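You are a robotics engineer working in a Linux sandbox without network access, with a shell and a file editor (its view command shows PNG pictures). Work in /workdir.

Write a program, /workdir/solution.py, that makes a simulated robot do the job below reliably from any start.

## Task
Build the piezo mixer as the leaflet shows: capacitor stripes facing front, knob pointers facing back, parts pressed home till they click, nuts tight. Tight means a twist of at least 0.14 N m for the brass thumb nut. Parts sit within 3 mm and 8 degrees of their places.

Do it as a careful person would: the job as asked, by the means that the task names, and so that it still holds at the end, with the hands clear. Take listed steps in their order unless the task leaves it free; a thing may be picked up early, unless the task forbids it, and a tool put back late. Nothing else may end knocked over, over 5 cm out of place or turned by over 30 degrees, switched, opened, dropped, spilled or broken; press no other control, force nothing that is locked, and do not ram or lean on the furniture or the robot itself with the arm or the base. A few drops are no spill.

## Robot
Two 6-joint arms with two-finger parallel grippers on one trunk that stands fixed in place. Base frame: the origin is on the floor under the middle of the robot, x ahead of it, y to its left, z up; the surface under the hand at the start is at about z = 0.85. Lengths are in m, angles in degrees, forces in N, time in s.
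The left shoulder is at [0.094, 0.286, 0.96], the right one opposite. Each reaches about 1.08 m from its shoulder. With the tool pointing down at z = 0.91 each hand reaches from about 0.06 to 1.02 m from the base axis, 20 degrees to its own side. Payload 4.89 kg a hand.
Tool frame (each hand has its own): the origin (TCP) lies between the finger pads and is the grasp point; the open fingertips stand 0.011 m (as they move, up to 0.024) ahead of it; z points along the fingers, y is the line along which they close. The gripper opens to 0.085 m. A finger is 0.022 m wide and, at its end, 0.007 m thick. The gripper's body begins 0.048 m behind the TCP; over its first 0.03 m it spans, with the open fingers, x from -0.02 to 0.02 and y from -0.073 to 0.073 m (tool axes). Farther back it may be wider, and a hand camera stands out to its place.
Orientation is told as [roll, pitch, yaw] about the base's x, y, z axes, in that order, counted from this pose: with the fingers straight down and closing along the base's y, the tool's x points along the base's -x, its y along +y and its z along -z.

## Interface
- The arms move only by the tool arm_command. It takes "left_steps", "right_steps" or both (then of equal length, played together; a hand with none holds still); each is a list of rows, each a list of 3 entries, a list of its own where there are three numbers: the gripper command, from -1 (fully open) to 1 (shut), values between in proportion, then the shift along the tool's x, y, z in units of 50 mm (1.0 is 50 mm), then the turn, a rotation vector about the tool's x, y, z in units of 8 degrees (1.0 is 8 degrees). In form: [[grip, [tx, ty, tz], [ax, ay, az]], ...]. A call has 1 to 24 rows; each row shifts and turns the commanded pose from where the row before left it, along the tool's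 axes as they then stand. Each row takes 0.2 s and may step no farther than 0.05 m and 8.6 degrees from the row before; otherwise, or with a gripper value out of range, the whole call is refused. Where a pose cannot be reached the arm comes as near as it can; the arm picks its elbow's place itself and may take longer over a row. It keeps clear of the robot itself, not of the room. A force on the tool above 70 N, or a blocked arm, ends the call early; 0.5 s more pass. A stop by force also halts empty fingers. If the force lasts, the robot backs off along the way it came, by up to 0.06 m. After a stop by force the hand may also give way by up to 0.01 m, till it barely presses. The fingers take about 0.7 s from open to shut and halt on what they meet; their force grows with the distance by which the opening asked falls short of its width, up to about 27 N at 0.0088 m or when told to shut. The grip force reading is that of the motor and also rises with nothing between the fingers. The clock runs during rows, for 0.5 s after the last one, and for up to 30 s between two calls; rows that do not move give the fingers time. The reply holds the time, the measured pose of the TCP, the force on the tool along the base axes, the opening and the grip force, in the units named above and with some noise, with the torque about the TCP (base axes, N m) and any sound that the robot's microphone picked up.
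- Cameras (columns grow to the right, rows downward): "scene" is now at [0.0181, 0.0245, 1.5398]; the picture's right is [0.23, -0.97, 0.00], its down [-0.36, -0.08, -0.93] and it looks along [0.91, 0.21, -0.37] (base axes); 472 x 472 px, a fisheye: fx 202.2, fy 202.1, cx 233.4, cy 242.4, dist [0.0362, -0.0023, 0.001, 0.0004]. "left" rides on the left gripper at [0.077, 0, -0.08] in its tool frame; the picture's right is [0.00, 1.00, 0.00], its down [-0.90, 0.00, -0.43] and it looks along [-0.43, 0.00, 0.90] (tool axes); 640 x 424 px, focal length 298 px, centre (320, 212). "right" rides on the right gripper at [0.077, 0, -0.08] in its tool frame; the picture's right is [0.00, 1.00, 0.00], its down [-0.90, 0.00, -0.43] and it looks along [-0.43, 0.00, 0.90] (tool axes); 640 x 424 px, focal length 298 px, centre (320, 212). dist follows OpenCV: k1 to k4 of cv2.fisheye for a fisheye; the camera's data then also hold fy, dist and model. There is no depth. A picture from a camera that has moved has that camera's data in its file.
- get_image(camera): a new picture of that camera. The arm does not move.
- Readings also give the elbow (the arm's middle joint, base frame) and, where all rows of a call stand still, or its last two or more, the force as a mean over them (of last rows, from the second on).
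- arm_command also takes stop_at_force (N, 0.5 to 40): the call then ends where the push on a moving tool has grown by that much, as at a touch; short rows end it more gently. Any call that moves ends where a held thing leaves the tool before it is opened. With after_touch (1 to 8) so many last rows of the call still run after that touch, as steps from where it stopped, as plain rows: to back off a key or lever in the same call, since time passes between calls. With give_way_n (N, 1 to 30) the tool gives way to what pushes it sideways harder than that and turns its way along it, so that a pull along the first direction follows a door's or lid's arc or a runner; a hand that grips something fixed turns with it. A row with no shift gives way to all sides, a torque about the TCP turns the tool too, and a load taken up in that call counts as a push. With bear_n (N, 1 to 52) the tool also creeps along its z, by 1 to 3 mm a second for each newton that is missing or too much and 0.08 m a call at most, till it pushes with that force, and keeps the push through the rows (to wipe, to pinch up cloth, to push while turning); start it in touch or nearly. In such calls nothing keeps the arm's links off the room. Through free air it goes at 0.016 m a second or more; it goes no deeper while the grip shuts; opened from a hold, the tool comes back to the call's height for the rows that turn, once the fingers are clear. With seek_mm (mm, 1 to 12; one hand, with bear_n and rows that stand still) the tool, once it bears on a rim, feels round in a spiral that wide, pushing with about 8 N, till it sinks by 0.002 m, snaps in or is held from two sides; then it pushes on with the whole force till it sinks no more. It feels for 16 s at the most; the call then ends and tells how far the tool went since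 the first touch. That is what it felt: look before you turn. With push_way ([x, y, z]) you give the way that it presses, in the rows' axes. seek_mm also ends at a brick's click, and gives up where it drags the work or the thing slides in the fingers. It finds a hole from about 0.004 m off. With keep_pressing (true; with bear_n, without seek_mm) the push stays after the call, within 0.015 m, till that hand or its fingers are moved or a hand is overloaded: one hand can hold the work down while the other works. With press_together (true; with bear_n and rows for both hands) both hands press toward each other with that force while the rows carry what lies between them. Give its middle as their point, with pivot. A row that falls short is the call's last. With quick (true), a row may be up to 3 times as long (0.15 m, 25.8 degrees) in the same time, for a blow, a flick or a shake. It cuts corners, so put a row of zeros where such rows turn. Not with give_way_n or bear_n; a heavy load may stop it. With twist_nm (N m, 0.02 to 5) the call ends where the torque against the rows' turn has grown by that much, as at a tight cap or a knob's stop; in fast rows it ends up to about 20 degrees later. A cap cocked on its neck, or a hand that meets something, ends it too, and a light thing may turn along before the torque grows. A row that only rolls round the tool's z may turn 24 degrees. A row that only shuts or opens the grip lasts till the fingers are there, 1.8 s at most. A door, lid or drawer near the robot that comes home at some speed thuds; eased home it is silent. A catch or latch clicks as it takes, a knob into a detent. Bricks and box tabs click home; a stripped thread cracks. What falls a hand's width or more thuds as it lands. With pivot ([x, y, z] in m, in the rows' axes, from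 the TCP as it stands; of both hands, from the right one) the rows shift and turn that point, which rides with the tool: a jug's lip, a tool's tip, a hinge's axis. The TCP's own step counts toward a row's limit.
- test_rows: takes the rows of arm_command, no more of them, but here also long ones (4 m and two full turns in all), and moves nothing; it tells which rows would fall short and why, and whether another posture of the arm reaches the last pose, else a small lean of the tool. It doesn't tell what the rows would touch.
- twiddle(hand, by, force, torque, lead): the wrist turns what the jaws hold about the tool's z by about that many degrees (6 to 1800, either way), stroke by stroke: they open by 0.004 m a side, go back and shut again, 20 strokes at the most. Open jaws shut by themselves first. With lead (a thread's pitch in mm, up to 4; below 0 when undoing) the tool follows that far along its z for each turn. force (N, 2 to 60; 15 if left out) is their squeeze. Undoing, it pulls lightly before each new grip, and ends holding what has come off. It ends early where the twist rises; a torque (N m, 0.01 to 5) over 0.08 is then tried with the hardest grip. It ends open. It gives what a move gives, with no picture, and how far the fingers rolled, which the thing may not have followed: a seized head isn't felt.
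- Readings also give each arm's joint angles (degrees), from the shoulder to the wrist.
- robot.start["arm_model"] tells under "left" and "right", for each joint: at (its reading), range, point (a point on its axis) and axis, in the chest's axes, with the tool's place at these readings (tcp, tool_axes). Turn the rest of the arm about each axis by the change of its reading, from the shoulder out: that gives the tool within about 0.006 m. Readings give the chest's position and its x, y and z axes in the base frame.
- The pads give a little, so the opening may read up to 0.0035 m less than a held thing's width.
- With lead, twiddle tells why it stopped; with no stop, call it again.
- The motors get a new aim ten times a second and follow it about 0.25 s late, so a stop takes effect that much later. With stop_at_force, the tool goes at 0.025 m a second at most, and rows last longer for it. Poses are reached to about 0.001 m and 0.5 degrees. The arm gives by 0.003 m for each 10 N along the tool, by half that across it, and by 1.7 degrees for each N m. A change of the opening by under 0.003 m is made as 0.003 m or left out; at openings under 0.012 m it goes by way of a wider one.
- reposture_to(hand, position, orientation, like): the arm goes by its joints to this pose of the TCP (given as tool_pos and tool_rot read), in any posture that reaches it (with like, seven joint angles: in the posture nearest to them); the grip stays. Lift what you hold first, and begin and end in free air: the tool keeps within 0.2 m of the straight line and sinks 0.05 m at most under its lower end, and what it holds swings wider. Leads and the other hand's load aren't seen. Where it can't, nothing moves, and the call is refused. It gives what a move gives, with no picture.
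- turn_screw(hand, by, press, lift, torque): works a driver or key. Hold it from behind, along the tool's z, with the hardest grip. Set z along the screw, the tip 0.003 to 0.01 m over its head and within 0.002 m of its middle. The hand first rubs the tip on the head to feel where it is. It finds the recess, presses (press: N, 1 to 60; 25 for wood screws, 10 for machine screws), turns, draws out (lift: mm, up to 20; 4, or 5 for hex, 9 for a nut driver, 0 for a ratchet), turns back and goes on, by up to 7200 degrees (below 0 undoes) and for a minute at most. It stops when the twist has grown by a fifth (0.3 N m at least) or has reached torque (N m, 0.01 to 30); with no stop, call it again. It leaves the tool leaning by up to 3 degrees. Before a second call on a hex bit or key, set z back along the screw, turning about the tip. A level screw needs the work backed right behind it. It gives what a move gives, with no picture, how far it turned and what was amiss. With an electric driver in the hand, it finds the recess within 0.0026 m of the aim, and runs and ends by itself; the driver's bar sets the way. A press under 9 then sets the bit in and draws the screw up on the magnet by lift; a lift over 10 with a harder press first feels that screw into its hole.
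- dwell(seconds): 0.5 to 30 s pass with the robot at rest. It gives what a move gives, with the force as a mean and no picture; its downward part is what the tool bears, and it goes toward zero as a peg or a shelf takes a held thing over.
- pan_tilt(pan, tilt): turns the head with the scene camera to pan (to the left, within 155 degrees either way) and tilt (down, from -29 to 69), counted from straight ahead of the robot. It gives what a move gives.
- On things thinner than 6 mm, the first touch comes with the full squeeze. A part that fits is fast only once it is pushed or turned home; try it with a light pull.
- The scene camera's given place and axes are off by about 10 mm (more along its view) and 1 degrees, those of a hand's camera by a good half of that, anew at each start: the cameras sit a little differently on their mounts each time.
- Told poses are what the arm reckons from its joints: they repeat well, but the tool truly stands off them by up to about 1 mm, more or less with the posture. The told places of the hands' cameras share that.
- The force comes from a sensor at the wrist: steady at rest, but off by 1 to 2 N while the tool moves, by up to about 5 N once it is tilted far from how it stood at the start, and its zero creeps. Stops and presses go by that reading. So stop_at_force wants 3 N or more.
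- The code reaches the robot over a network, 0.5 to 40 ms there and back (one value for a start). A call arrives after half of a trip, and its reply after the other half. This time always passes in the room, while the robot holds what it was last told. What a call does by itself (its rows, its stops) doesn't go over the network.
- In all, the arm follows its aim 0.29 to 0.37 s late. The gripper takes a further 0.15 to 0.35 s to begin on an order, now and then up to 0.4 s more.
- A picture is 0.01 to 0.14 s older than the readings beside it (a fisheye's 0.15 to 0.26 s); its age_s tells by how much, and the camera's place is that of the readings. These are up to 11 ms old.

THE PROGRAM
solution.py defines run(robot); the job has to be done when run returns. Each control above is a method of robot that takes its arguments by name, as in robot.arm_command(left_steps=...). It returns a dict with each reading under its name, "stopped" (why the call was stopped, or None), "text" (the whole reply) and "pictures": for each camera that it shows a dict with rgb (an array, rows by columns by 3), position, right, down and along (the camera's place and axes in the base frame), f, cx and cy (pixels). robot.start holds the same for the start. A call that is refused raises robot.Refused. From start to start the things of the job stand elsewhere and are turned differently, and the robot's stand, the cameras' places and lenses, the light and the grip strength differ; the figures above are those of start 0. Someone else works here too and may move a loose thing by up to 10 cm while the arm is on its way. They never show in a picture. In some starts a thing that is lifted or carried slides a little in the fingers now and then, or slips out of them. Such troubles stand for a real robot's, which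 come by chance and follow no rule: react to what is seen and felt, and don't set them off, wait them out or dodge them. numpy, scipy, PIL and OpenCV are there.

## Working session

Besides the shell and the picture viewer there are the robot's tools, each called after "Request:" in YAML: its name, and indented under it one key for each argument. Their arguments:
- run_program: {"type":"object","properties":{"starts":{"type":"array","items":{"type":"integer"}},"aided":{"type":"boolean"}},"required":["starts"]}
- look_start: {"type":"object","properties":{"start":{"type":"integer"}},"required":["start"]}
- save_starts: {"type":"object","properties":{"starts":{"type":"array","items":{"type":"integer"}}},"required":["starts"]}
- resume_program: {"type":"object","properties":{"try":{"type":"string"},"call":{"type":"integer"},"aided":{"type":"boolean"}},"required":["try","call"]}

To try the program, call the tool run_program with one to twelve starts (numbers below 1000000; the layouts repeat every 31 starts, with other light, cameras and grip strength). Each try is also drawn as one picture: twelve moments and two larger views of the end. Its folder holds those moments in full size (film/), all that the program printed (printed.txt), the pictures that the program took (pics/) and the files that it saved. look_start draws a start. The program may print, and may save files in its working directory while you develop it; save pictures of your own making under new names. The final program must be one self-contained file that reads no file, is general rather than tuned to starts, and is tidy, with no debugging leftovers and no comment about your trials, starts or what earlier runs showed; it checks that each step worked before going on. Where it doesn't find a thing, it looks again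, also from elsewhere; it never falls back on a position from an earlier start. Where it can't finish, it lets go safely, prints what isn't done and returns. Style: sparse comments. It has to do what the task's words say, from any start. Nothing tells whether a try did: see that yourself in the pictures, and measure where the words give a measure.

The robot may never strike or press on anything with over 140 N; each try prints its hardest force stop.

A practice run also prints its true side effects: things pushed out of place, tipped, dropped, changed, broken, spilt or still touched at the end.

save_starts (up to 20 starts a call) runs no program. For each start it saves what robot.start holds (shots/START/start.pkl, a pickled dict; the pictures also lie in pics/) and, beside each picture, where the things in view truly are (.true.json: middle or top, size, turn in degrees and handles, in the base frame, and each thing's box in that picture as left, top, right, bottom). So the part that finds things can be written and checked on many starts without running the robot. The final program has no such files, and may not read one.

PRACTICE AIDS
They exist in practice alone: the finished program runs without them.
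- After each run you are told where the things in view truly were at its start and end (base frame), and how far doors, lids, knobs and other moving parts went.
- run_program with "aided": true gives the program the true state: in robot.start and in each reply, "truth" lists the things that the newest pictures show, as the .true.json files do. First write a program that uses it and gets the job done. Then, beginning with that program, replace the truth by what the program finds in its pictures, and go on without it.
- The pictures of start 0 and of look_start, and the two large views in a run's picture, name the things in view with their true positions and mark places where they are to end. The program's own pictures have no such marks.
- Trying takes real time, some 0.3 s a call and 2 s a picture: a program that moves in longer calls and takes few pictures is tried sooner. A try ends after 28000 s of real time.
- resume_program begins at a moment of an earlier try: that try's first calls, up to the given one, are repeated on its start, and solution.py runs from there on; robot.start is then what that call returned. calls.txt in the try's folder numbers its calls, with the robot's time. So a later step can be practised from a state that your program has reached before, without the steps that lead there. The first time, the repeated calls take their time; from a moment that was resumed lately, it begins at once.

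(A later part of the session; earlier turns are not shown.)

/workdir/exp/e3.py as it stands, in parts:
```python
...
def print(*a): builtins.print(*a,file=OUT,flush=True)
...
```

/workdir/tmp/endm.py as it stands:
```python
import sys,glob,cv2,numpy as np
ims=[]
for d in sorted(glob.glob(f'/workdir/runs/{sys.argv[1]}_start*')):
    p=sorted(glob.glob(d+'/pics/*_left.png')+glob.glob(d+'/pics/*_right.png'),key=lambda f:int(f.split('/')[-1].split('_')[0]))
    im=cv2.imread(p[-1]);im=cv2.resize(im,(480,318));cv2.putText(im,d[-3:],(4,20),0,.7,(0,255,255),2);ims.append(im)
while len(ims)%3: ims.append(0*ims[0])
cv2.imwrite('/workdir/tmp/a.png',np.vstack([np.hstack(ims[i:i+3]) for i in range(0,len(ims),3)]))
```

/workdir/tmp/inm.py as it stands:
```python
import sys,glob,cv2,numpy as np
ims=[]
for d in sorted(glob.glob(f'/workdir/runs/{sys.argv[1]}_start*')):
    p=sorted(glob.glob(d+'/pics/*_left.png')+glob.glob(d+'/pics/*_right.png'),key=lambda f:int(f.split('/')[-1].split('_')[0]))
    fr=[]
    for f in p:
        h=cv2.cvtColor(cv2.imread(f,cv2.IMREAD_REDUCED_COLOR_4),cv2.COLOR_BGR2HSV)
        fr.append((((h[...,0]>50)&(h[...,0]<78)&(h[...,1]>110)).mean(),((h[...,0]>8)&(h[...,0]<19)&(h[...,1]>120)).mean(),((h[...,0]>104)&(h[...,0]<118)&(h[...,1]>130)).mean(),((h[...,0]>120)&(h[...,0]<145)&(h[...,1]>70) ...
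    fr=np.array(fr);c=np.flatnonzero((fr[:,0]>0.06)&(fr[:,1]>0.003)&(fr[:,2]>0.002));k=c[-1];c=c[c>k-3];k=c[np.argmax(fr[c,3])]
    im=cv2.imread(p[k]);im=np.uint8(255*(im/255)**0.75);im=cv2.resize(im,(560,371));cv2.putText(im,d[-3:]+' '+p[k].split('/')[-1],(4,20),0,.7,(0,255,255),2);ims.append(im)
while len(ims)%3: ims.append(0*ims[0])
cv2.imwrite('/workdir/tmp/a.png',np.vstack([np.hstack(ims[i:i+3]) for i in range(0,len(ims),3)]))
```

Request:
run_program:
  starts: [122,123,124,125,126,127,128,129,130,131,132,133]

```text
start 122: the program ran to its end; ended at 1430 s after 748 calls; force stops 0; side effects: none; picture: runs/028_start122/film.png
truly, at the start (base frame, m): mixer chassis middle [0.663, 0.164, 0.887], turned 153.0 degrees; mixer panel middle [0.943, 0.184, 0.872], turned -88.0 degrees; block battery middle [0.9, 0.538, 0.859], turned -10.0 degrees; purple capacitor middle [0.774, 0.458, 0.873], turned -89.0 degrees; purple capacitor middle [0.775, 0.362, 0.873], turned -89.0 degrees; orange output module middle [0.61, 0.511, 0.862], turned 147.0 degrees; red channel card middle [0.934, 0.372, 0.856], turned -90.0 degrees; green channel card middle [0.618, 0.36, 0.856], turned -68.0 degrees; blue channel card middle [0.685, 0.478, 0.856], turned -100.0 degrees; brass thumb nut middle [0.637, -0.012, 0.855], turned -109.0 degrees; brass thumb nut middle [0.677, -0.109, 0.855], turned -20.0 degrees; brass thumb nut middle [0.686, -0.056, 0.855], turned 11.0 degrees; brass thumb nut middle [0.715, -0.012, 0.855], turned 141.0 degrees; red level knob middle [0.905, -0.059, 0.858], turned -115.0 degrees; yellow level knob middle [0.85, -0.067, 0.858], turned -160.0 degrees; green level knob middle [0.834, -0.015, 0.858], turned -107.0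 degrees
truly, at the end (base frame, m): mixer chassis middle [0.662, 0.163, 0.887], turned 153.0 degrees; mixer panel middle [0.663, 0.163, 0.92], turned 153.0 degrees; block battery middle [0.693, 0.089, 0.877], turned 153.0 degrees; brass thumb nut middle [0.53, 0.162, 0.917], turned 70.0 degrees; brass thumb nut middle [0.795, 0.165, 0.917], turned -118.0 degrees; brass thumb nut middle [0.738, 0.055, 0.917], turned 174.0 degrees; brass thumb nut middle [0.587, 0.272, 0.917], turned -5.0 degrees; red level knob middle [0.754, 0.168, 0.921], turned 152.0 degrees; yellow level knob middle [0.722, 0.184, 0.921], turned 154.0 degrees; green level knob middle [0.69, 0.201, 0.921], turned 155.0 degrees; blue level knob middle [0.658, 0.217, 0.921], turned 151.0 degrees; large black knob middle [0.613, 0.229, 0.921], turned 154.0 degrees
truly, parts that move: middle left small parts cabinet drawer slides from 0 (shut) to 125 (open) mm: 0 at the start, 0 to 0 on the way, 0 at the end
Setback with the blue card: the blue card can't be taken over as it is held.
Setback with the nut: the nut slipped out of the fingers.

start 123: the program ran to its end; ended at 1630 s after 828 calls; force stops 0; side effects: none; picture: runs/028_start123/film.png
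truly, at the start (base frame, m): mixer chassis middle [0.537, 0.163, 0.887], turned -80.0 degrees; mixer panel middle [0.747, 0.155, 0.872], turned -93.0 degrees; block battery middle [0.451, 0.356, 0.859], turned -144.0 degrees; purple capacitor middle [0.569, 0.468, 0.873], turned -90.0 degrees; purple capacitor middle [0.584, 0.336, 0.861], turned 26.0 degrees; orange output module middle [0.397, 0.48, 0.862], turned 51.0 degrees; red channel card middle [0.691, 0.531, 0.856], turned 125.0 degrees; yellow channel card middle [0.615, 0.469, 0.866], turned -6.0 degrees; green channel card middle [0.728, 0.402, 0.856], turned -91.0 degrees; blue channel card middle [0.776, 0.34, 0.856], turned 169.0 degrees; brass thumb nut middle [0.486, -0.032, 0.855], turned -97.0 degrees; brass thumb nut middle [0.553, -0.034, 0.855], turned -74.0 degrees; brass thumb nut middle [0.602, -0.016, 0.855], turned -117.0 degrees; brass thumb nut middle [0.494, -0.076, 0.855], turned -104.0 degrees; red level knob middle [0.625, -0.077, 0.858], turned -48.0 degrees; yellow level knob middle [0.684, -0.09, 0.858], turned -173.0 degrees
truly, at the end (base frame, m): mixer chassis middle [0.533, 0.162, 0.887], turned -80.0 degrees; mixer panel middle [0.533, 0.163, 0.92], turned -80.0 degrees; brass thumb nut middle [0.575, 0.288, 0.917], turned 122.0 degrees; brass thumb nut middle [0.453, 0.268, 0.917], turned 19.0 degrees; red level knob middle [0.475, 0.234, 0.921], turned -81.0 degrees; yellow level knob middle [0.481, 0.198, 0.921], turned -80.0 degrees; green level knob middle [0.487, 0.163, 0.921], turned -81.0 degrees; large black knob middle [0.51, 0.084, 0.921], turned -79.0 degrees; sponge middle [0.55, -0.43, 0.866]; battery tester middle [0.56, -0.57, 0.861], turned -90.0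 degrees; white battery cell middle [0.665, -0.358, 0.859], turned 0.0 degrees; purple battery cell middle [0.665, -0.328, 0.859], turned 0.0 degrees; blue parts tray middle [0.665, -0.34, 0.861], turned -90.0 degrees; green battery cell middle [0.665, -0.298, 0.859], turned 0.0 degrees; grey scrap tray middle [0.675, -0.54, 0.862], turned -90.0 degrees
truly, parts that move: top left small parts cabinet drawer slides from 0 (shut) to 125 (open) mm: 0 at the start, 0 to 0 on the way, 0 at the end; bottom left small parts cabinet drawer slides from 0 (shut) to 125 (open) mm: 0 at the start, 0 to 0 on the way, 0 at the end; middle left small parts cabinet drawer slides from 0 (shut) to 125 (open) mm: 0 at the start, 0 to 0 on the way, 0 at the end; middle middle small parts cabinet drawer slides from 0 (shut) to 125 (open) mm: 0 at the start, 0 to 0 on the way, 0 at the end
Setback with the capacitor: the capacitor slipped out of the fingers.
Setback with the capacitor: the capacitor slipped out of the fingers.
Setback with the yellow card: the fingers didn't close on the yellow card as expected.
Setback with the yellow card: the fingers didn't get round the yellow card.

start 124: the program ran to its end; ended at 1329 s after 676 calls; force stops 0; side effects: none; picture: runs/028_start124/film.png
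truly, at the start (base frame, m): mixer chassis middle [0.643, 0.18, 0.887], turned -3.0 degrees; mixer panel middle [0.899, 0.228, 0.872], turned -90.0 degrees; block battery middle [0.571, 0.449, 0.859], turned -119.0 degrees; purple capacitor middle [0.719, 0.518, 0.873], turned -90.0 degrees; purple capacitor middle [0.647, 0.375, 0.861], turned 18.0 degrees; orange output module middle [0.528, 0.385, 0.862], turned -73.0 degrees; red channel card middle [0.55, 0.538, 0.856], turned -160.0 degrees; yellow channel card middle [0.582, 0.314, 0.856], turned -106.0 degrees; green channel card middle [0.739, 0.335, 0.856], turned 3.0 degrees; blue channel card middle [0.868, 0.509, 0.856], turned 119.0 degrees; brass thumb nut middle [0.629, 0.042, 0.855], turned 75.0 degrees; brass thumb nut middle [0.62, -0.042, 0.855], turned -121.0 degrees; brass thumb nut middle [0.692, 0.069, 0.855], turned -129.0 degrees; brass thumb nut middle [0.68, -0.053, 0.855], turned -77.0 degrees; red level knob middle [0.75, 0.059, 0.858], turned 28.0 degrees; yellow level knob middle [0.793, -0.032, 0.858], turned 167.0 degrees
truly, at the end (base frame, m): mixer chassis middle [0.643, 0.18, 0.887], turned -3.0 degrees; mixer panel middle [0.643, 0.18, 0.92], turned -3.0 degrees; brass thumb nut middle [0.763, 0.235, 0.917], turned -73.0 degrees; brass thumb nut middle [0.756, 0.112, 0.917], turned 82.0 degrees; brass thumb nut middle [0.529, 0.248, 0.917], turned -27.0 degrees; red level knob middle [0.56, 0.138, 0.921], turned -3.0 degrees; yellow level knob middle [0.596, 0.136, 0.921], turned -2.0 degrees; green level knob middle [0.632, 0.134, 0.921], turned -5.0 degrees; blue level knob middle [0.668, 0.132, 0.921], turned -3.0 degrees; large black knob middle [0.715, 0.14,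 0.921], turned -4.0 degrees; sponge middle [0.7, -0.38, 0.866]; battery tester middle [0.71, -0.52, 0.861], turned -90.0 degrees
truly, parts that move: bottom left small parts cabinet drawer slides from 0 (shut) to 125 (open) mm: 0 at the start, 0 to 0 on the way, 0 at the end; top left small parts cabinet drawer slides from 0 (shut) to 125 (open) mm: 0 at the start, 0 to 0 on the way, 0 at the end

start 125: the program ran to its end; ended at 1305 s after 686 calls; force stops 0; side effects: none; picture: runs/028_start125/film.png
truly, at the start (base frame, m): mixer chassis middle [0.545, 0.287, 0.887], turned 24.0 degrees; mixer panel middle [0.787, 0.331, 0.872], turned -91.0 degrees; block battery middle [0.864, 0.571, 0.859], turned 175.0 degrees; purple capacitor middle [0.619, 0.618, 0.873], turned -90.0 degrees; purple capacitor middle [0.619, 0.522, 0.873], turned -90.0 degrees; orange output module middle [0.548, 0.546, 0.862], turned 5.0 degrees; red channel card middle [0.587, 0.67, 0.856], turned -66.0 degrees; yellow channel card middle [0.764, 0.51, 0.856], turned -24.0 degrees; green channel card middle [0.677, 0.684, 0.856], turned -149.0 degrees; blue channel card middle [0.786, 0.667, 0.856], turned -40.0 degrees; brass thumb nut middle [0.58, 0.124, 0.855], turned -72.0 degrees; brass thumb nut middle [0.478, 0.111, 0.855], turned -77.0 degrees; brass thumb nut middle [0.654, 0.131, 0.855], turned -139.0 degrees; brass thumb nut middle [0.593, 0.076, 0.855], turned -68.0 degrees; red level knob middle [0.66, 0.077, 0.858], turned 23.0 degrees; yellow level knob middle [0.814, 0.122, 0.858], turned -141.0 degrees
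truly, at the end (base frame, m): mixer chassis middle [0.543, 0.286, 0.887], turned 24.0 degrees; mixer panel middle [0.543, 0.285, 0.92], turned 24.0 degrees; brass thumb nut middle [0.675, 0.278, 0.917], turned 102.0 degrees; brass thumb nut middle [0.462, 0.181, 0.917], turned 49.0 degrees; red level knob middle [0.489, 0.211, 0.921], turned 27.0 degrees; yellow level knob middle [0.522, 0.226, 0.921], turned 25.0 degrees; green level knob middle [0.555, 0.241, 0.921], turned 24.0 degrees; blue level knob middle [0.587, 0.255, 0.921], turned 27.0 degrees; large black knob middle [0.625, 0.284, 0.921], turned 25.0 degrees; sprung tester contact middle [0.59, -0.395, 0.868], slid to -0.0 (shut 0.0, open 0.003); sponge middle [0.6, -0.28, 0.866]; battery tester middle [0.61, -0.42, 0.861], turned -90.0 degrees; grey scrap tray middle [0.725, -0.39, 0.862], turned -90.0 degrees
truly, parts that move: middle left small parts cabinet drawer slides from 0 (shut) to 125 (open) mm: 0 at the start, 0 to 0 on the way, 0 at the end; bottom left small parts cabinet drawer slides from 0 (shut) to 125 (open) mm: 0 at the start, 0 to 0 on the way, 0 at the end; top left small parts cabinet drawer slides from 0 (shut) to 125 (open) mm: 0 at the start, 0 to 0 on the way, 0 at the end; bottom middle small parts cabinet drawer slides from 0 (shut) to 125 (open) mm: 0 at the start, 0 to 0 on the way, 0 at the end; middle middle small parts cabinet drawer slides from 0 (shut) to 125 (open) mm: 0 at the start, 0 to 0 on the way, 0 at the end; top middle small parts cabinet drawer slides from 0 (shut) to 125 (open) mm: 0 at the start, 0 to 0 on the way, 0 at the end; sprung tester contact slides from 0 (shut) to 3 (open) mm: -0 at the start, -0 to -0 on the way, -0 at the end
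Setback with the battery: the battery slipped out of the fingers.
Setback with the green card: the green card slipped out of the fingers.

start 126: the program ran to its end; ended at 1427 s after 736 calls; force stops 0; side effects: none; picture: runs/028_start126/film.png
truly, at the start (base frame, m): mixer chassis middle [0.691, 0.172, 0.887], turned -174.0 degrees; mixer panel middle [0.941, 0.188, 0.872], turned -87.0 degrees; block battery middle [0.764, 0.526, 0.859], turned 27.0 degrees; purple capacitor middle [0.769, 0.468, 0.873], turned -90.0 degrees; purple capacitor middle [0.764, 0.303, 0.861], turned -67.0 degrees; orange output module middle [0.64, 0.392, 0.862], turned 20.0 degrees; red channel card middle [0.673, 0.528, 0.856], turned 84.0 degrees; yellow channel card middle [0.707, 0.343, 0.856], turned 8.0 degrees; green channel card middle [0.625, 0.325, 0.856], turned -143.0 degrees; blue channel card middle [0.951, 0.456, 0.856], turned 21.0 degrees; brass thumb nut middle [0.761, 0.053, 0.855], turned -83.0 degrees; brass thumb nut middle [0.657, -0.014, 0.855], turned -58.0 degrees; brass thumb nut middle [0.716, -0.047, 0.855], turned -88.0 degrees; brass thumb nut middle [0.805, -0.084, 0.855], turned -76.0 degrees; red level knob middle [0.732, -0.093, 0.858], turned -47.0 degrees; yellow level knob middle [0.904, -0.064, 0.858], turned -124.0 degrees
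truly, at the end (base frame, m): mixer chassis middle [0.689, 0.172, 0.887], turned -174.0 degrees; mixer panel middle [0.69, 0.173, 0.92], turned -174.0 degrees; brass thumb nut middle [0.58, 0.098, 0.917], turned 129.0 degrees; brass thumb nut middle [0.567, 0.222, 0.917], turned 122.0 degrees; brass thumb nut middle [0.812, 0.123, 0.917], turned 69.0 degrees; red level knob middle [0.764, 0.227, 0.921], turned -176.0 degrees; yellow level knob middle [0.728, 0.223, 0.921], turned -175.0 degrees; green level knob middle [0.693, 0.219, 0.921], turned -174.0 degrees; blue level knob middle [0.657, 0.215, 0.921], turned -173.0 degrees; large black knob middle [0.612, 0.2, 0.921], turned -173.0 degrees

start 127: the program ran to its end; ended at 1462 s after 734 calls; force stops 0; side effects: none; picture: runs/028_start127/film.png
truly, at the start (base frame, m): mixer chassis middle [0.727, 0.167, 0.887], turned -88.0 degrees; mixer panel middle [0.899, 0.232, 0.871], turned 90.0 degrees; block battery middle [0.862, 0.408, 0.859], turned 143.0 degrees; purple capacitor middle [0.718, 0.502, 0.873], turned -96.0 degrees; purple capacitor middle [0.615, 0.347, 0.861], turned -164.0 degrees; red channel card middle [0.939, 0.455, 0.856], turned -129.0 degrees; yellow channel card middle [0.602, 0.284, 0.856], turned -97.0 degrees; green channel card middle [0.749, 0.33, 0.856], turned -88.0 degrees; blue channel card middle [0.6, 0.131, 0.856], turned 128.0 degrees; brass thumb nut middle [0.602, 0.074, 0.855], turned -62.0 degrees; brass thumb nut middle [0.614, 0.004, 0.855], turned -6.0 degrees; brass thumb nut middle [0.72, -0.021, 0.855], turned 167.0 degrees; brass thumb nut middle [0.683, -0.064, 0.855], turned -84.0 degrees; red level knob middle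 [0.831, -0.083, 0.858], turned -67.0 degrees; yellow level knob middle [0.764, -0.086, 0.858], turned -24.0 degrees; green level knob middle [0.896, 0.01, 0.858], turned -98.0 degrees
truly, at the end (base frame, m): mixer chassis middle [0.725, 0.167, 0.887], turned -88.0 degrees; mixer panel middle [0.726, 0.167, 0.92], turned -88.0 degrees; brass thumb nut middle [0.668, 0.048, 0.917], turned 57.0 degrees; yellow level knob middle [0.677, 0.209, 0.921], turned -90.0 degrees; green level knob middle [0.679, 0.173, 0.921], turned -87.0 degrees; blue level knob middle [0.68, 0.137, 0.921], turned -88.0 degrees; large black knob middle [0.692, 0.092, 0.921], turned -90.0 degrees; sponge middle [0.7, -0.43, 0.866]; sprung tester contact middle [0.69, -0.545, 0.868], slid to -0.0 (shut 0.0, open 0.003)
truly, parts that move: middle left small parts cabinet drawer slides from 0 (shut) to 125 (open) mm: 0 at the start, 0 to 0 on the way, 0 at the end; middle middle small parts cabinet drawer slides from 0 (shut) to 125 (open) mm: 0 at the start, 0 to 0 on the way, 0 at the end; bottom middle small parts cabinet drawer slides from 0 (shut) to 125 (open) mm: 0 at the start, 0 to 0 on the way, 0 at the end; bottom left small parts cabinet drawer slides from 0 (shut) to 125 (open) mm: 0 at the start, 0 to 0 on the way, 0 at the end; sprung tester contact slides from 0 (shut) to 3 (open) mm: -0 at the start, -0 to -0 on the way, -0 at the end

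start 128: the program ran to its end; ended at 1326 s after 692 calls; force stops 0; side effects: none; picture: runs/028_start128/film.png
truly, at the start (base frame, m): mixer chassis middle [0.634, 0.27, 0.887], turned -151.0 degrees; mixer panel middle [0.891, 0.269, 0.872], turned -87.0 degrees; block battery middle [0.885, 0.585, 0.859], turned 75.0 degrees; purple capacitor middle [0.719, 0.568, 0.873], turned -90.0 degrees; purple capacitor middle [0.719, 0.472, 0.873], turned -90.0 degrees; orange output module middle [0.551, 0.449, 0.862], turned 9.0 degrees; red channel card middle [0.622, 0.466, 0.856], turned -104.0 degrees; yellow channel card middle [0.888, 0.439, 0.856], turned -156.0 degrees; green channel card middle [0.954, 0.45, 0.856], turned 66.0 degrees; blue channel card middle [0.723, 0.636, 0.856], turned -149.0 degrees; brass thumb nut middle [0.647, 0.089, 0.855], turned -118.0 degrees; brass thumb nut middle [0.725, 0.027, 0.855], turned -79.0 degrees; brass thumb nut middle [0.764, 0.1, 0.855], turned -102.0 degrees; brass thumb nut middle [0.646, 0.017, 0.855], turned 171.0 degrees; red level knob middle [0.775, 0.022, 0.858], turned -61.0 degrees; yellow level knob middle [0.862, 0.072, 0.858], turned -65.0 degrees
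truly, at the end (base frame, m): mixer chassis middle [0.633, 0.269, 0.887], turned -152.0 degrees; mixer panel middle [0.633, 0.269, 0.92], turned -152.0 degrees; brass thumb nut middle [0.56, 0.159, 0.917], turned -9.0 degrees; brass thumb nut middle [0.501, 0.268, 0.917], turned 89.0 degrees; brass thumb nut middle [0.766, 0.269, 0.917], turned 69.0 degrees; brass thumb nut middle [0.707, 0.379, 0.917], turned 42.0 degrees; yellow level knob middle [0.65, 0.33, 0.921], turned -152.0 degrees; green level knob middle [0.619, 0.313, 0.921], turned -151.0 degrees; blue level knob middle [0.587, 0.296, 0.921], turned -150.0 degrees; large black knob middle [0.551, 0.265, 0.921], turned -153.0 degrees; sprung tester contact middle [0.69, -0.445, 0.868], slid to -0.0 (shut 0.0, open 0.003); sponge middle [0.7, -0.33, 0.866]; battery tester middle [0.71, -0.47, 0.861], turned -90.0 degrees
truly, parts that move: middle left small parts cabinet drawer slides from 0 (shut) to 125 (open) mm: 0 at the start, 0 to 0 on the way, 0 at the end; bottom left small parts cabinet drawer slides from 0 (shut) to 125 (open) mm: 0 at the start, 0 to 0 on the way, 0 at the end; top left small parts cabinet drawer slides from 0 (shut) to 125 (open) mm: 0 at the start, 0 to 0 on the way, 0 at the end; sprung tester contact slides from 0 (shut) to 3 (open) mm: -0 at the start, -0 to -0 on the way, -0 at the end
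Setback with the blue card: the blue card slipped out of the fingers.

start 129: the program ran to its end; ended at 1398 s after 702 calls; force stops 0; side effects: none; picture: runs/028_start129/film.png
truly, at the start (base frame, m): mixer chassis middle [0.604, 0.165, 0.887], turned -54.0 degrees; mixer panel middle [0.845, 0.162, 0.872], turned -90.0 degrees; block battery middle [0.584, 0.557, 0.859], turned 26.0 degrees; purple capacitor middle [0.712, 0.457, 0.873], turned -93.0 degrees; purple capacitor middle [0.708, 0.362, 0.873], turned -93.0 degrees; orange output module middle [0.501, 0.359, 0.862], turned -16.0 degrees; red channel card middle [0.471, 0.469, 0.856], turned -74.0 degrees; green channel card middle [0.573, 0.372, 0.856], turned 95.0 degrees; blue channel card middle [0.894, 0.384, 0.856], turned 63.0 degrees; brass thumb nut middle [0.649, -0.013, 0.855], turned -86.0 degrees; brass thumb nut middle [0.588, -0.09, 0.855], turned -59.0 degrees; brass thumb nut middle [0.588, -0.024, 0.855], turned -70.0 degrees; brass thumb nut middle [0.707, -0.072, 0.855], turned 131.0 degrees; red level knob middle [0.756, -0.082, 0.858], turned -41.0 degrees; yellow level knob middle [0.828, -0.045, 0.858], turned -169.0 degrees; green level knob middle [0.776, -0.013, 0.858], turned -68.0 degrees
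truly, at the end (base frame, m): mixer chassis middle [0.604, 0.165, 0.887], turned -54.0 degrees; mixer panel middle [0.604, 0.165, 0.92], turned -54.0 degrees; brass thumb nut middle [0.723, 0.106, 0.917], turned 42.0 degrees; brass thumb nut middle [0.622, 0.033, 0.917], turned -72.0 degrees; red level knob middle [0.52, 0.202, 0.921], turned -55.0 degrees; yellow level knob middle [0.541, 0.173, 0.921], turned -54.0 degrees; green level knob middle [0.562, 0.144, 0.921], turned -53.0 degrees; blue level knob middle [0.583, 0.115, 0.921], turned -54.0 degrees; sponge middle [0.65, -0.43, 0.866]; sprung tester contact middle [0.64, -0.545, 0.868], slid to -0.0 (shut 0.0, open 0.003); battery tester middle [0.66, -0.57, 0.861], turned -90.0 degrees
truly, parts that move: middle left small parts cabinet drawer slides from 0 (shut) to 125 (open) mm: 0 at the start, 0 to 0 on the way, 0 at the end; bottom left small parts cabinet drawer slides from 0 (shut) to 125 (open) mm: 0 at the start, 0 to 0 on the way, 0 at the end; top left small parts cabinet drawer slides from 0 (shut) to 125 (open) mm: 0 at the start, 0 to 0 on the way, 0 at the end; sprung tester contact slides from 0 (shut) to 3 (open) mm: -0 at the start, -0 to -0 on the way, -0 at the end
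Setback with the blue card: the blue card slipped out of the fingers.
Setback with the blue card: the blue card slipped out of the fingers.
Setback with the blue card: the blue card slipped out of the fingers.

start 130: the program ran to its end; ended at 1236 s after 648 calls; force stops 0; side effects: none; picture: runs/028_start130/film.png
truly, at the start (base frame, m): mixer chassis middle [0.516, 0.15, 0.887], turned -3.0 degrees; mixer panel middle [0.748, 0.175, 0.872], turned -90.0 degrees; block battery middle [0.632, 0.346, 0.859], turned -162.0 degrees; purple capacitor middle [0.462, 0.469, 0.873], turned -90.0 degrees; purple capacitor middle [0.463, 0.373, 0.873], turned -90.0 degrees; orange output module middle [0.607, 0.478, 0.862], turned 63.0 degrees; red channel card middle [0.605, 0.538, 0.856], turned -161.0 degrees; yellow channel card middle [0.743, 0.505, 0.856], turned 94.0 degrees; green channel card middle [0.727, 0.377, 0.856], turned -103.0 degrees; blue channel card middle [0.752, 0.436, 0.856], turned 85.0 degrees; brass thumb nut middle [0.506, -0.031, 0.855], turned -113.0 degrees; brass thumb nut middle [0.551, 0.001, 0.855], turned 115.0 degrees; brass thumb nut middle [0.592, -0.025, 0.855], turned -92.0 degrees; brass thumb nut middle [0.616, 0.017, 0.855], turned -105.0 degrees; red level knob middle [0.688, -0.1, 0.858], turned -63.0 degrees; yellow level knob middle [0.763, -0.036, 0.858], turned 28.0 degrees
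truly, at the end (base frame, m): mixer chassis middle [0.515, 0.15, 0.887], turned -4.0 degrees; mixer panel middle [0.515, 0.15, 0.92], turned -4.0 degrees; brass thumb nut middle [0.628, 0.081, 0.917], turned 103.0 degrees; brass thumb nut middle [0.394, 0.096, 0.917], turned 51.0 degrees; red level knob middle [0.432, 0.109, 0.921], turned -5.0 degrees; yellow level knob middle [0.468, 0.107, 0.921], turned -5.0 degrees; blue level knob middle [0.54, 0.103, 0.921], turned -5.0 degrees; sponge middle [0.55, -0.43, 0.866]; battery tester middle [0.56, -0.57, 0.861], turned -90.0 degrees; white battery cell middle [0.665, -0.358, 0.859], turned 0.0 degrees; purple battery cell middle [0.665, -0.328, 0.859], turned 0.0 degrees; blue parts tray middle [0.665, -0.34, 0.861], turned -90.0 degrees; green battery cell middle [0.665, -0.298, 0.859], turned 0.0 degrees; grey scrap tray middle [0.675, -0.54, 0.862], turned -90.0 degrees
truly, parts that move: middle left small parts cabinet drawer slides from 0 (shut) to 125 (open) mm: 0 at the start, 0 to 0 on the way, 0 at the end; bottom left small parts cabinet drawer slides from 0 (shut) to 125 (open) mm: 0 at the start, 0 to 0 on the way, 0 at the end; top left small parts cabinet drawer slides from 0 (shut) to 125 (open) mm: 0 at the start, 0 to 0 on the way, 0 at the end

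start 131: the program ran to its end; ended at 1626 s after 806 calls; force stops 0; side effects: none; picture: runs/028_start131/film.png
truly, at the start (base frame, m): mixer chassis middle [0.641, 0.165, 0.887], turned 69.0 degrees; mixer panel middle [0.893, 0.162, 0.872], turned -91.0 degrees; block battery middle [0.639, 0.431, 0.859], turned -23.0 degrees; purple capacitor middle [0.741, 0.459, 0.873], turned -94.0 degrees; purple capacitor middle [0.734, 0.363, 0.873], turned -95.0 degrees; orange output module middle [0.919, 0.35, 0.862], turned -11.0 degrees; red channel card middle [0.895, 0.518, 0.856], turned 7.0 degrees; yellow channel card middle [0.768, 0.455, 0.871], turned 173.0 degrees; green channel card middle [0.992, 0.434, 0.856], turned 67.0 degrees; blue channel card middle [0.772, 0.53, 0.856], turned -41.0 degrees; brass thumb nut middle [0.686, -0.022, 0.855], turned -92.0 degrees; brass thumb nut middle [0.6, -0.042, 0.855], turned -109.0 degrees; brass thumb nut middle [0.746, -0.013, 0.855], turned -98.0 degrees; brass thumb nut middle [0.649, -0.074, 0.855], turned -70.0 degrees; red level knob middle [0.732, -0.074, 0.858], turned 151.0 degrees; yellow level knob middle [0.778, -0.051, 0.858], turned -171.0 degrees
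truly, at the end (base frame, m): mixer chassis middle [0.64, 0.165, 0.887], turned 69.0 degrees; mixer panel middle [0.64, 0.165, 0.92], turned 69.0 degrees; brass thumb nut middle [0.625, 0.296, 0.917], turned 105.0 degrees; brass thumb nut middle [0.656, 0.033, 0.917], turned 27.0 degrees; brass thumb nut middle [0.74, 0.252, 0.917], turned 116.0 degrees; red level knob middle [0.654, 0.074, 0.921], turned 69.0 degrees; yellow level knob middle [0.667, 0.107, 0.921], turned 70.0 degrees; green level knob middle [0.68, 0.141, 0.921], turned 69.0 degrees; blue level knob middle [0.693, 0.174, 0.921], turned 67.0 degrees; large black knob middle [0.7, 0.221, 0.921], turned 68.0 degrees; sponge middle [0.7, -0.43, 0.866]; sprung tester contact middle [0.69, -0.545, 0.868], slid to -0.0 (shut 0.0, open 0.003)
truly, parts that move: middle left small parts cabinet drawer slides from 0 (shut) to 125 (open) mm: 0 at the start, 0 to 0 on the way, 0 at the end; top left small parts cabinet drawer slides from 0 (shut) to 125 (open) mm: 0 at the start, 0 to 0 on the way, 0 at the end; bottom left small parts cabinet drawer slides from 0 (shut) to 125 (open) mm: 0 at the start, 0 to 0 on the way, 0 at the end; sprung tester contact slides from 0 (shut) to 3 (open) mm: -0 at the start, -0 to -0 on the way, -0 at the end
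Setback with the capacitor: the capacitor slipped out of the fingers.
Setback with the green card: the fingers didn't close on the green card as expected.
Setback with the green card: the fingers didn't close on the green card as expected.
Setback with the green card: the green card slipped out of the fingers.

start 132: the program ran to its end; ended at 1246 s after 686 calls; force stops 0; side effects: none; picture: runs/028_start132/film.png
truly, at the start (base frame, m): mixer chassis middle [0.72, 0.275, 0.887], turned -90.0 degrees; mixer panel middle [0.898, 0.275, 0.872], turned -90.0 degrees; block battery middle [0.858, 0.452, 0.859], turned -92.0 degrees; purple capacitor middle [0.719, 0.568, 0.873], turned -90.0 degrees; purple capacitor middle [0.719, 0.472, 0.873], turned -90.0 degrees; orange output module middle [0.851, 0.638, 0.862], turned -32.0 degrees; red channel card middle [0.583, 0.61, 0.856], turned 10.0 degrees; yellow channel card middle [0.543, 0.515, 0.856], turned -15.0 degrees; green channel card middle [0.568, 0.4, 0.856], turned -164.0 degrees; blue channel card middle [0.576, 0.288, 0.856], turned 62.0 degrees; brass thumb nut middle [0.638, 0.09, 0.855], turned -77.0 degrees; brass thumb nut middle [0.654, 0.048, 0.855], turned 125.0 degrees; brass thumb nut middle [0.77, 0.084, 0.855], turned -107.0 degrees; brass thumb nut middle [0.624, -0.005, 0.855], turned -77.0 degrees; red level knob middle [0.774, 0.019, 0.858], turned -30.0 degrees; yellow level knob middle [0.873, 0.092, 0.858], turned -176.0 degrees
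truly, at the end (base frame, m): mixer chassis middle [0.718, 0.274, 0.887], turned -91.0 degrees; mixer panel middle [0.719, 0.273, 0.92], turned -91.0 degrees; brass thumb nut middle [0.779, 0.156, 0.917], turned 95.0 degrees; brass thumb nut middle [0.655, 0.157, 0.917], turned 107.0 degrees; yellow level knob middle [0.673, 0.318, 0.921], turned -90.0 degrees; green level knob middle [0.672, 0.282, 0.921], turned -89.0 degrees; blue level knob middle [0.672, 0.246, 0.921], turned -93.0 degrees; large black knob middle [0.681, 0.2, 0.921], turned -91.0 degrees; sponge middle [0.7, -0.33, 0.866]; battery tester middle [0.71, -0.47, 0.861], turned -90.0 degrees
truly, parts that move: middle left small parts cabinet drawer slides from 0 (shut) to 125 (open) mm: 0 at the start, 0 to 0 on the way, 0 at the end; bottom left small parts cabinet drawer slides from 0 (shut) to 125 (open) mm: 0 at the start, 0 to 0 on the way, 0 at the end

start 133: the program ran to its end; ended at 1376 s after 723 calls; force stops 0; side effects: none; picture: runs/028_start133/film.png
truly, at the start (base frame, m): mixer chassis middle [0.712, 0.166, 0.887], turned -91.0 degrees; mixer panel middle [0.898, 0.175, 0.872], turned -90.0 degrees; block battery middle [0.619, 0.431, 0.859], turned -127.0 degrees; purple capacitor middle [0.709, 0.451, 0.873], turned -87.0 degrees; purple capacitor middle [0.714, 0.355, 0.873], turned -87.0 degrees; orange output module middle [0.625, 0.369, 0.862], turned -82.0 degrees; red channel card middle [0.755, 0.545, 0.856], turned 8.0 degrees; yellow channel card middle [0.742, 0.437, 0.868], turned 3.0 degrees; green channel card middle [0.875, 0.456, 0.856], turned 88.0 degrees; blue channel card middle [0.872, 0.546, 0.856], turned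 -99.0 degrees; brass thumb nut middle [0.637, -0.004, 0.855], turned 20.0 degrees; brass thumb nut middle [0.571, -0.076, 0.855], turned -102.0 degrees; brass thumb nut middle [0.732, -0.009, 0.855], turned -81.0 degrees; brass thumb nut middle [0.596, 0.068, 0.855], turned -85.0 degrees; red level knob middle [0.693, -0.051, 0.858], turned -32.0 degrees; yellow level knob middle [0.875, -0.065, 0.858], turned -161.0 degrees
truly, at the end (base frame, m): mixer chassis middle [0.711, 0.166, 0.887], turned -91.0 degrees; mixer panel middle [0.71, 0.166, 0.92], turned -92.0 degrees; brass thumb nut middle [0.646, 0.051, 0.917], turned -129.0 degrees; brass thumb nut middle [0.652, 0.285, 0.917], turned 38.0 degrees; brass thumb nut middle [0.77, 0.047, 0.917], turned 70.0 degrees; red level knob middle [0.667, 0.247, 0.921], turned -92.0 degrees; yellow level knob middle [0.666, 0.211, 0.921], turned -91.0 degrees; green level knob middle [0.665, 0.175, 0.921], turned -93.0 degrees; blue level knob middle [0.664, 0.139, 0.921], turned -92.0 degrees; sponge middle [0.7, -0.43, 0.866]; sprung tester contact middle [0.69, -0.545, 0.868], slid to -0.0 (shut 0.0, open 0.003)
truly, parts that move: bottom left small parts cabinet drawer slides from 0 (shut) to 125 (open) mm: 0 at the start, 0 to 0 on the way, 0 at the end; bottom middle small parts cabinet drawer slides from 0 (shut) to 125 (open) mm: 0 at the start, 0 to 0 on the way, 0 at the end; middle middle small parts cabinet drawer slides from 0 (shut) to 125 (open) mm: 0 at the start, 0 to 0 on the way, 0 at the end; sprung tester contact slides from 0 (shut) to 3 (open) mm: -0 at the start, -0 to -0 on the way, -0 at the end
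Setback with the nut: the nut slipped out of the fingers.
```

```bash
cd /workdir && export OMP_NUM_THREADS=1 PYTHONPATH=/workdir:$PYTHONPATH; grep -c Stopped runs/028_*/printed.txt | tr '\n' ' '; echo; cat runs/028_*/printed.txt | grep -c slipped; grep -c twiddle runs/028_*/calls.txt | tr '\n' ' '; python tmp/endm.py 028 && cp tmp/a.png tmp/b.png; python tmp/inm.py 028
```

```text
runs/028_start122/printed.txt:0 runs/028_start123/printed.txt:0 runs/028_start124/printed.txt:0 runs/028_start125/printed.txt:0 runs/028_start126/printed.txt:0 runs/028_start127/printed.txt:0 runs/028_start128/printed.txt:0 runs/028_start129/printed.txt:0 runs/028_start130/printed.txt:0 runs/028_start131/printed.txt:0 runs/028_start132/printed.txt:0 runs/028_start133/printed.txt:0 
12
runs/028_start122/calls.txt:4 runs/028_start123/calls.txt:4 runs/028_start124/calls.txt:4 runs/028_start125/calls.txt:4 runs/028_start126/calls.txt:4 runs/028_start127/calls.txt:4 runs/028_start128/calls.txt:4 runs/028_start129/calls.txt:4 runs/028_start130/calls.txt:4 runs/028_start131/calls.txt:4 runs/028_start132/calls.txt:4 runs/028_start133/calls.txt:4 
```

View /workdir/tmp/a.png

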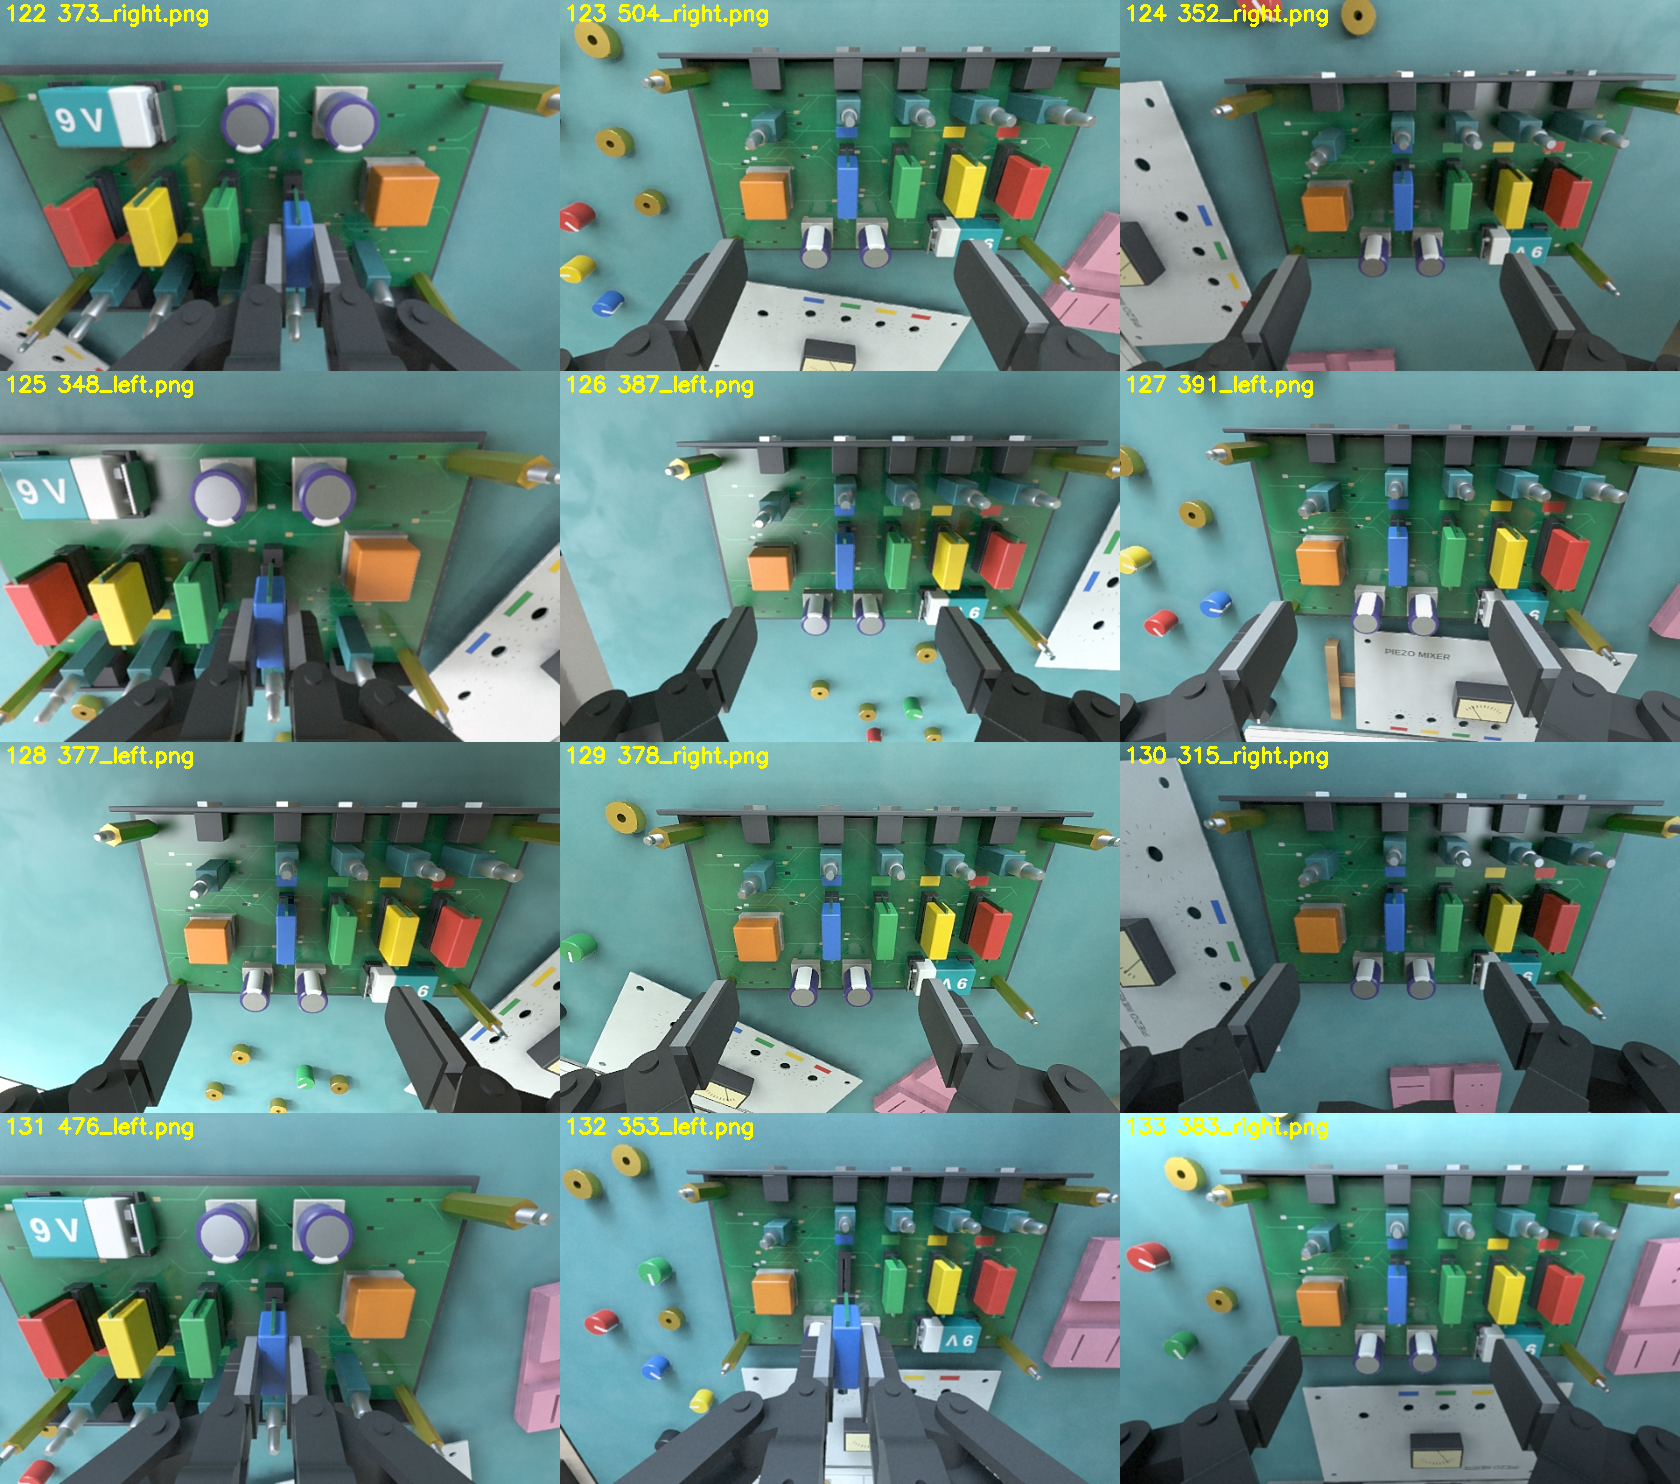

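View /workdir/tmp/b.png

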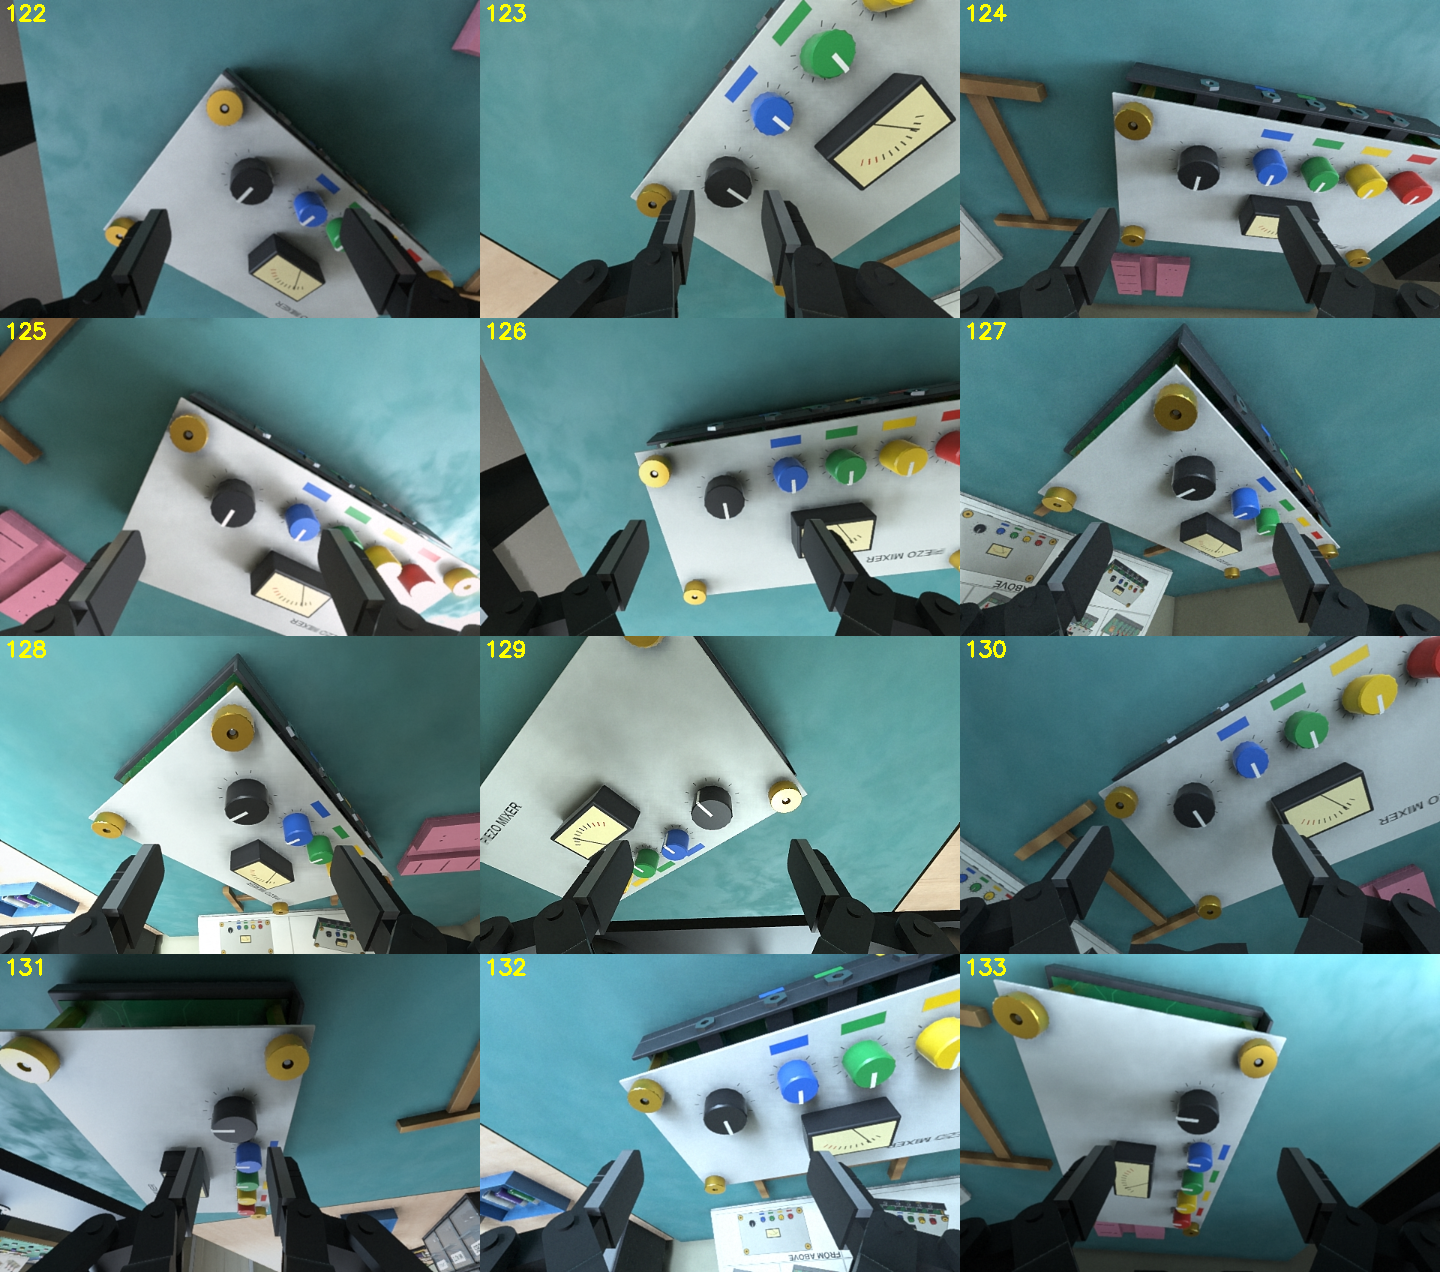

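```bash
cd /workdir; python - <<'EOF'
import glob,cv2,numpy as np
p=sorted(f for f in glob.glob('runs/028_start132/pics/*.png') if 353<int(f.split('/')[-1][:3])<385)
print(p)
cv2.imwrite('tmp/a.png',np.hstack([cv2.resize(cv2.imread(f),(480,318)) for f in p[:3]]))
EOF
cmp solution.py tmp/final_028.py
```

```text
['runs/028_start132/pics/355_left.png', 'runs/028_start132/pics/362_left.png', 'runs/028_start132/pics/364_left.png', 'runs/028_start132/pics/366_left.png', 'runs/028_start132/pics/371_left.png', 'runs/028_start132/pics/374_left.png', 'runs/028_start132/pics/383_left.png']
```

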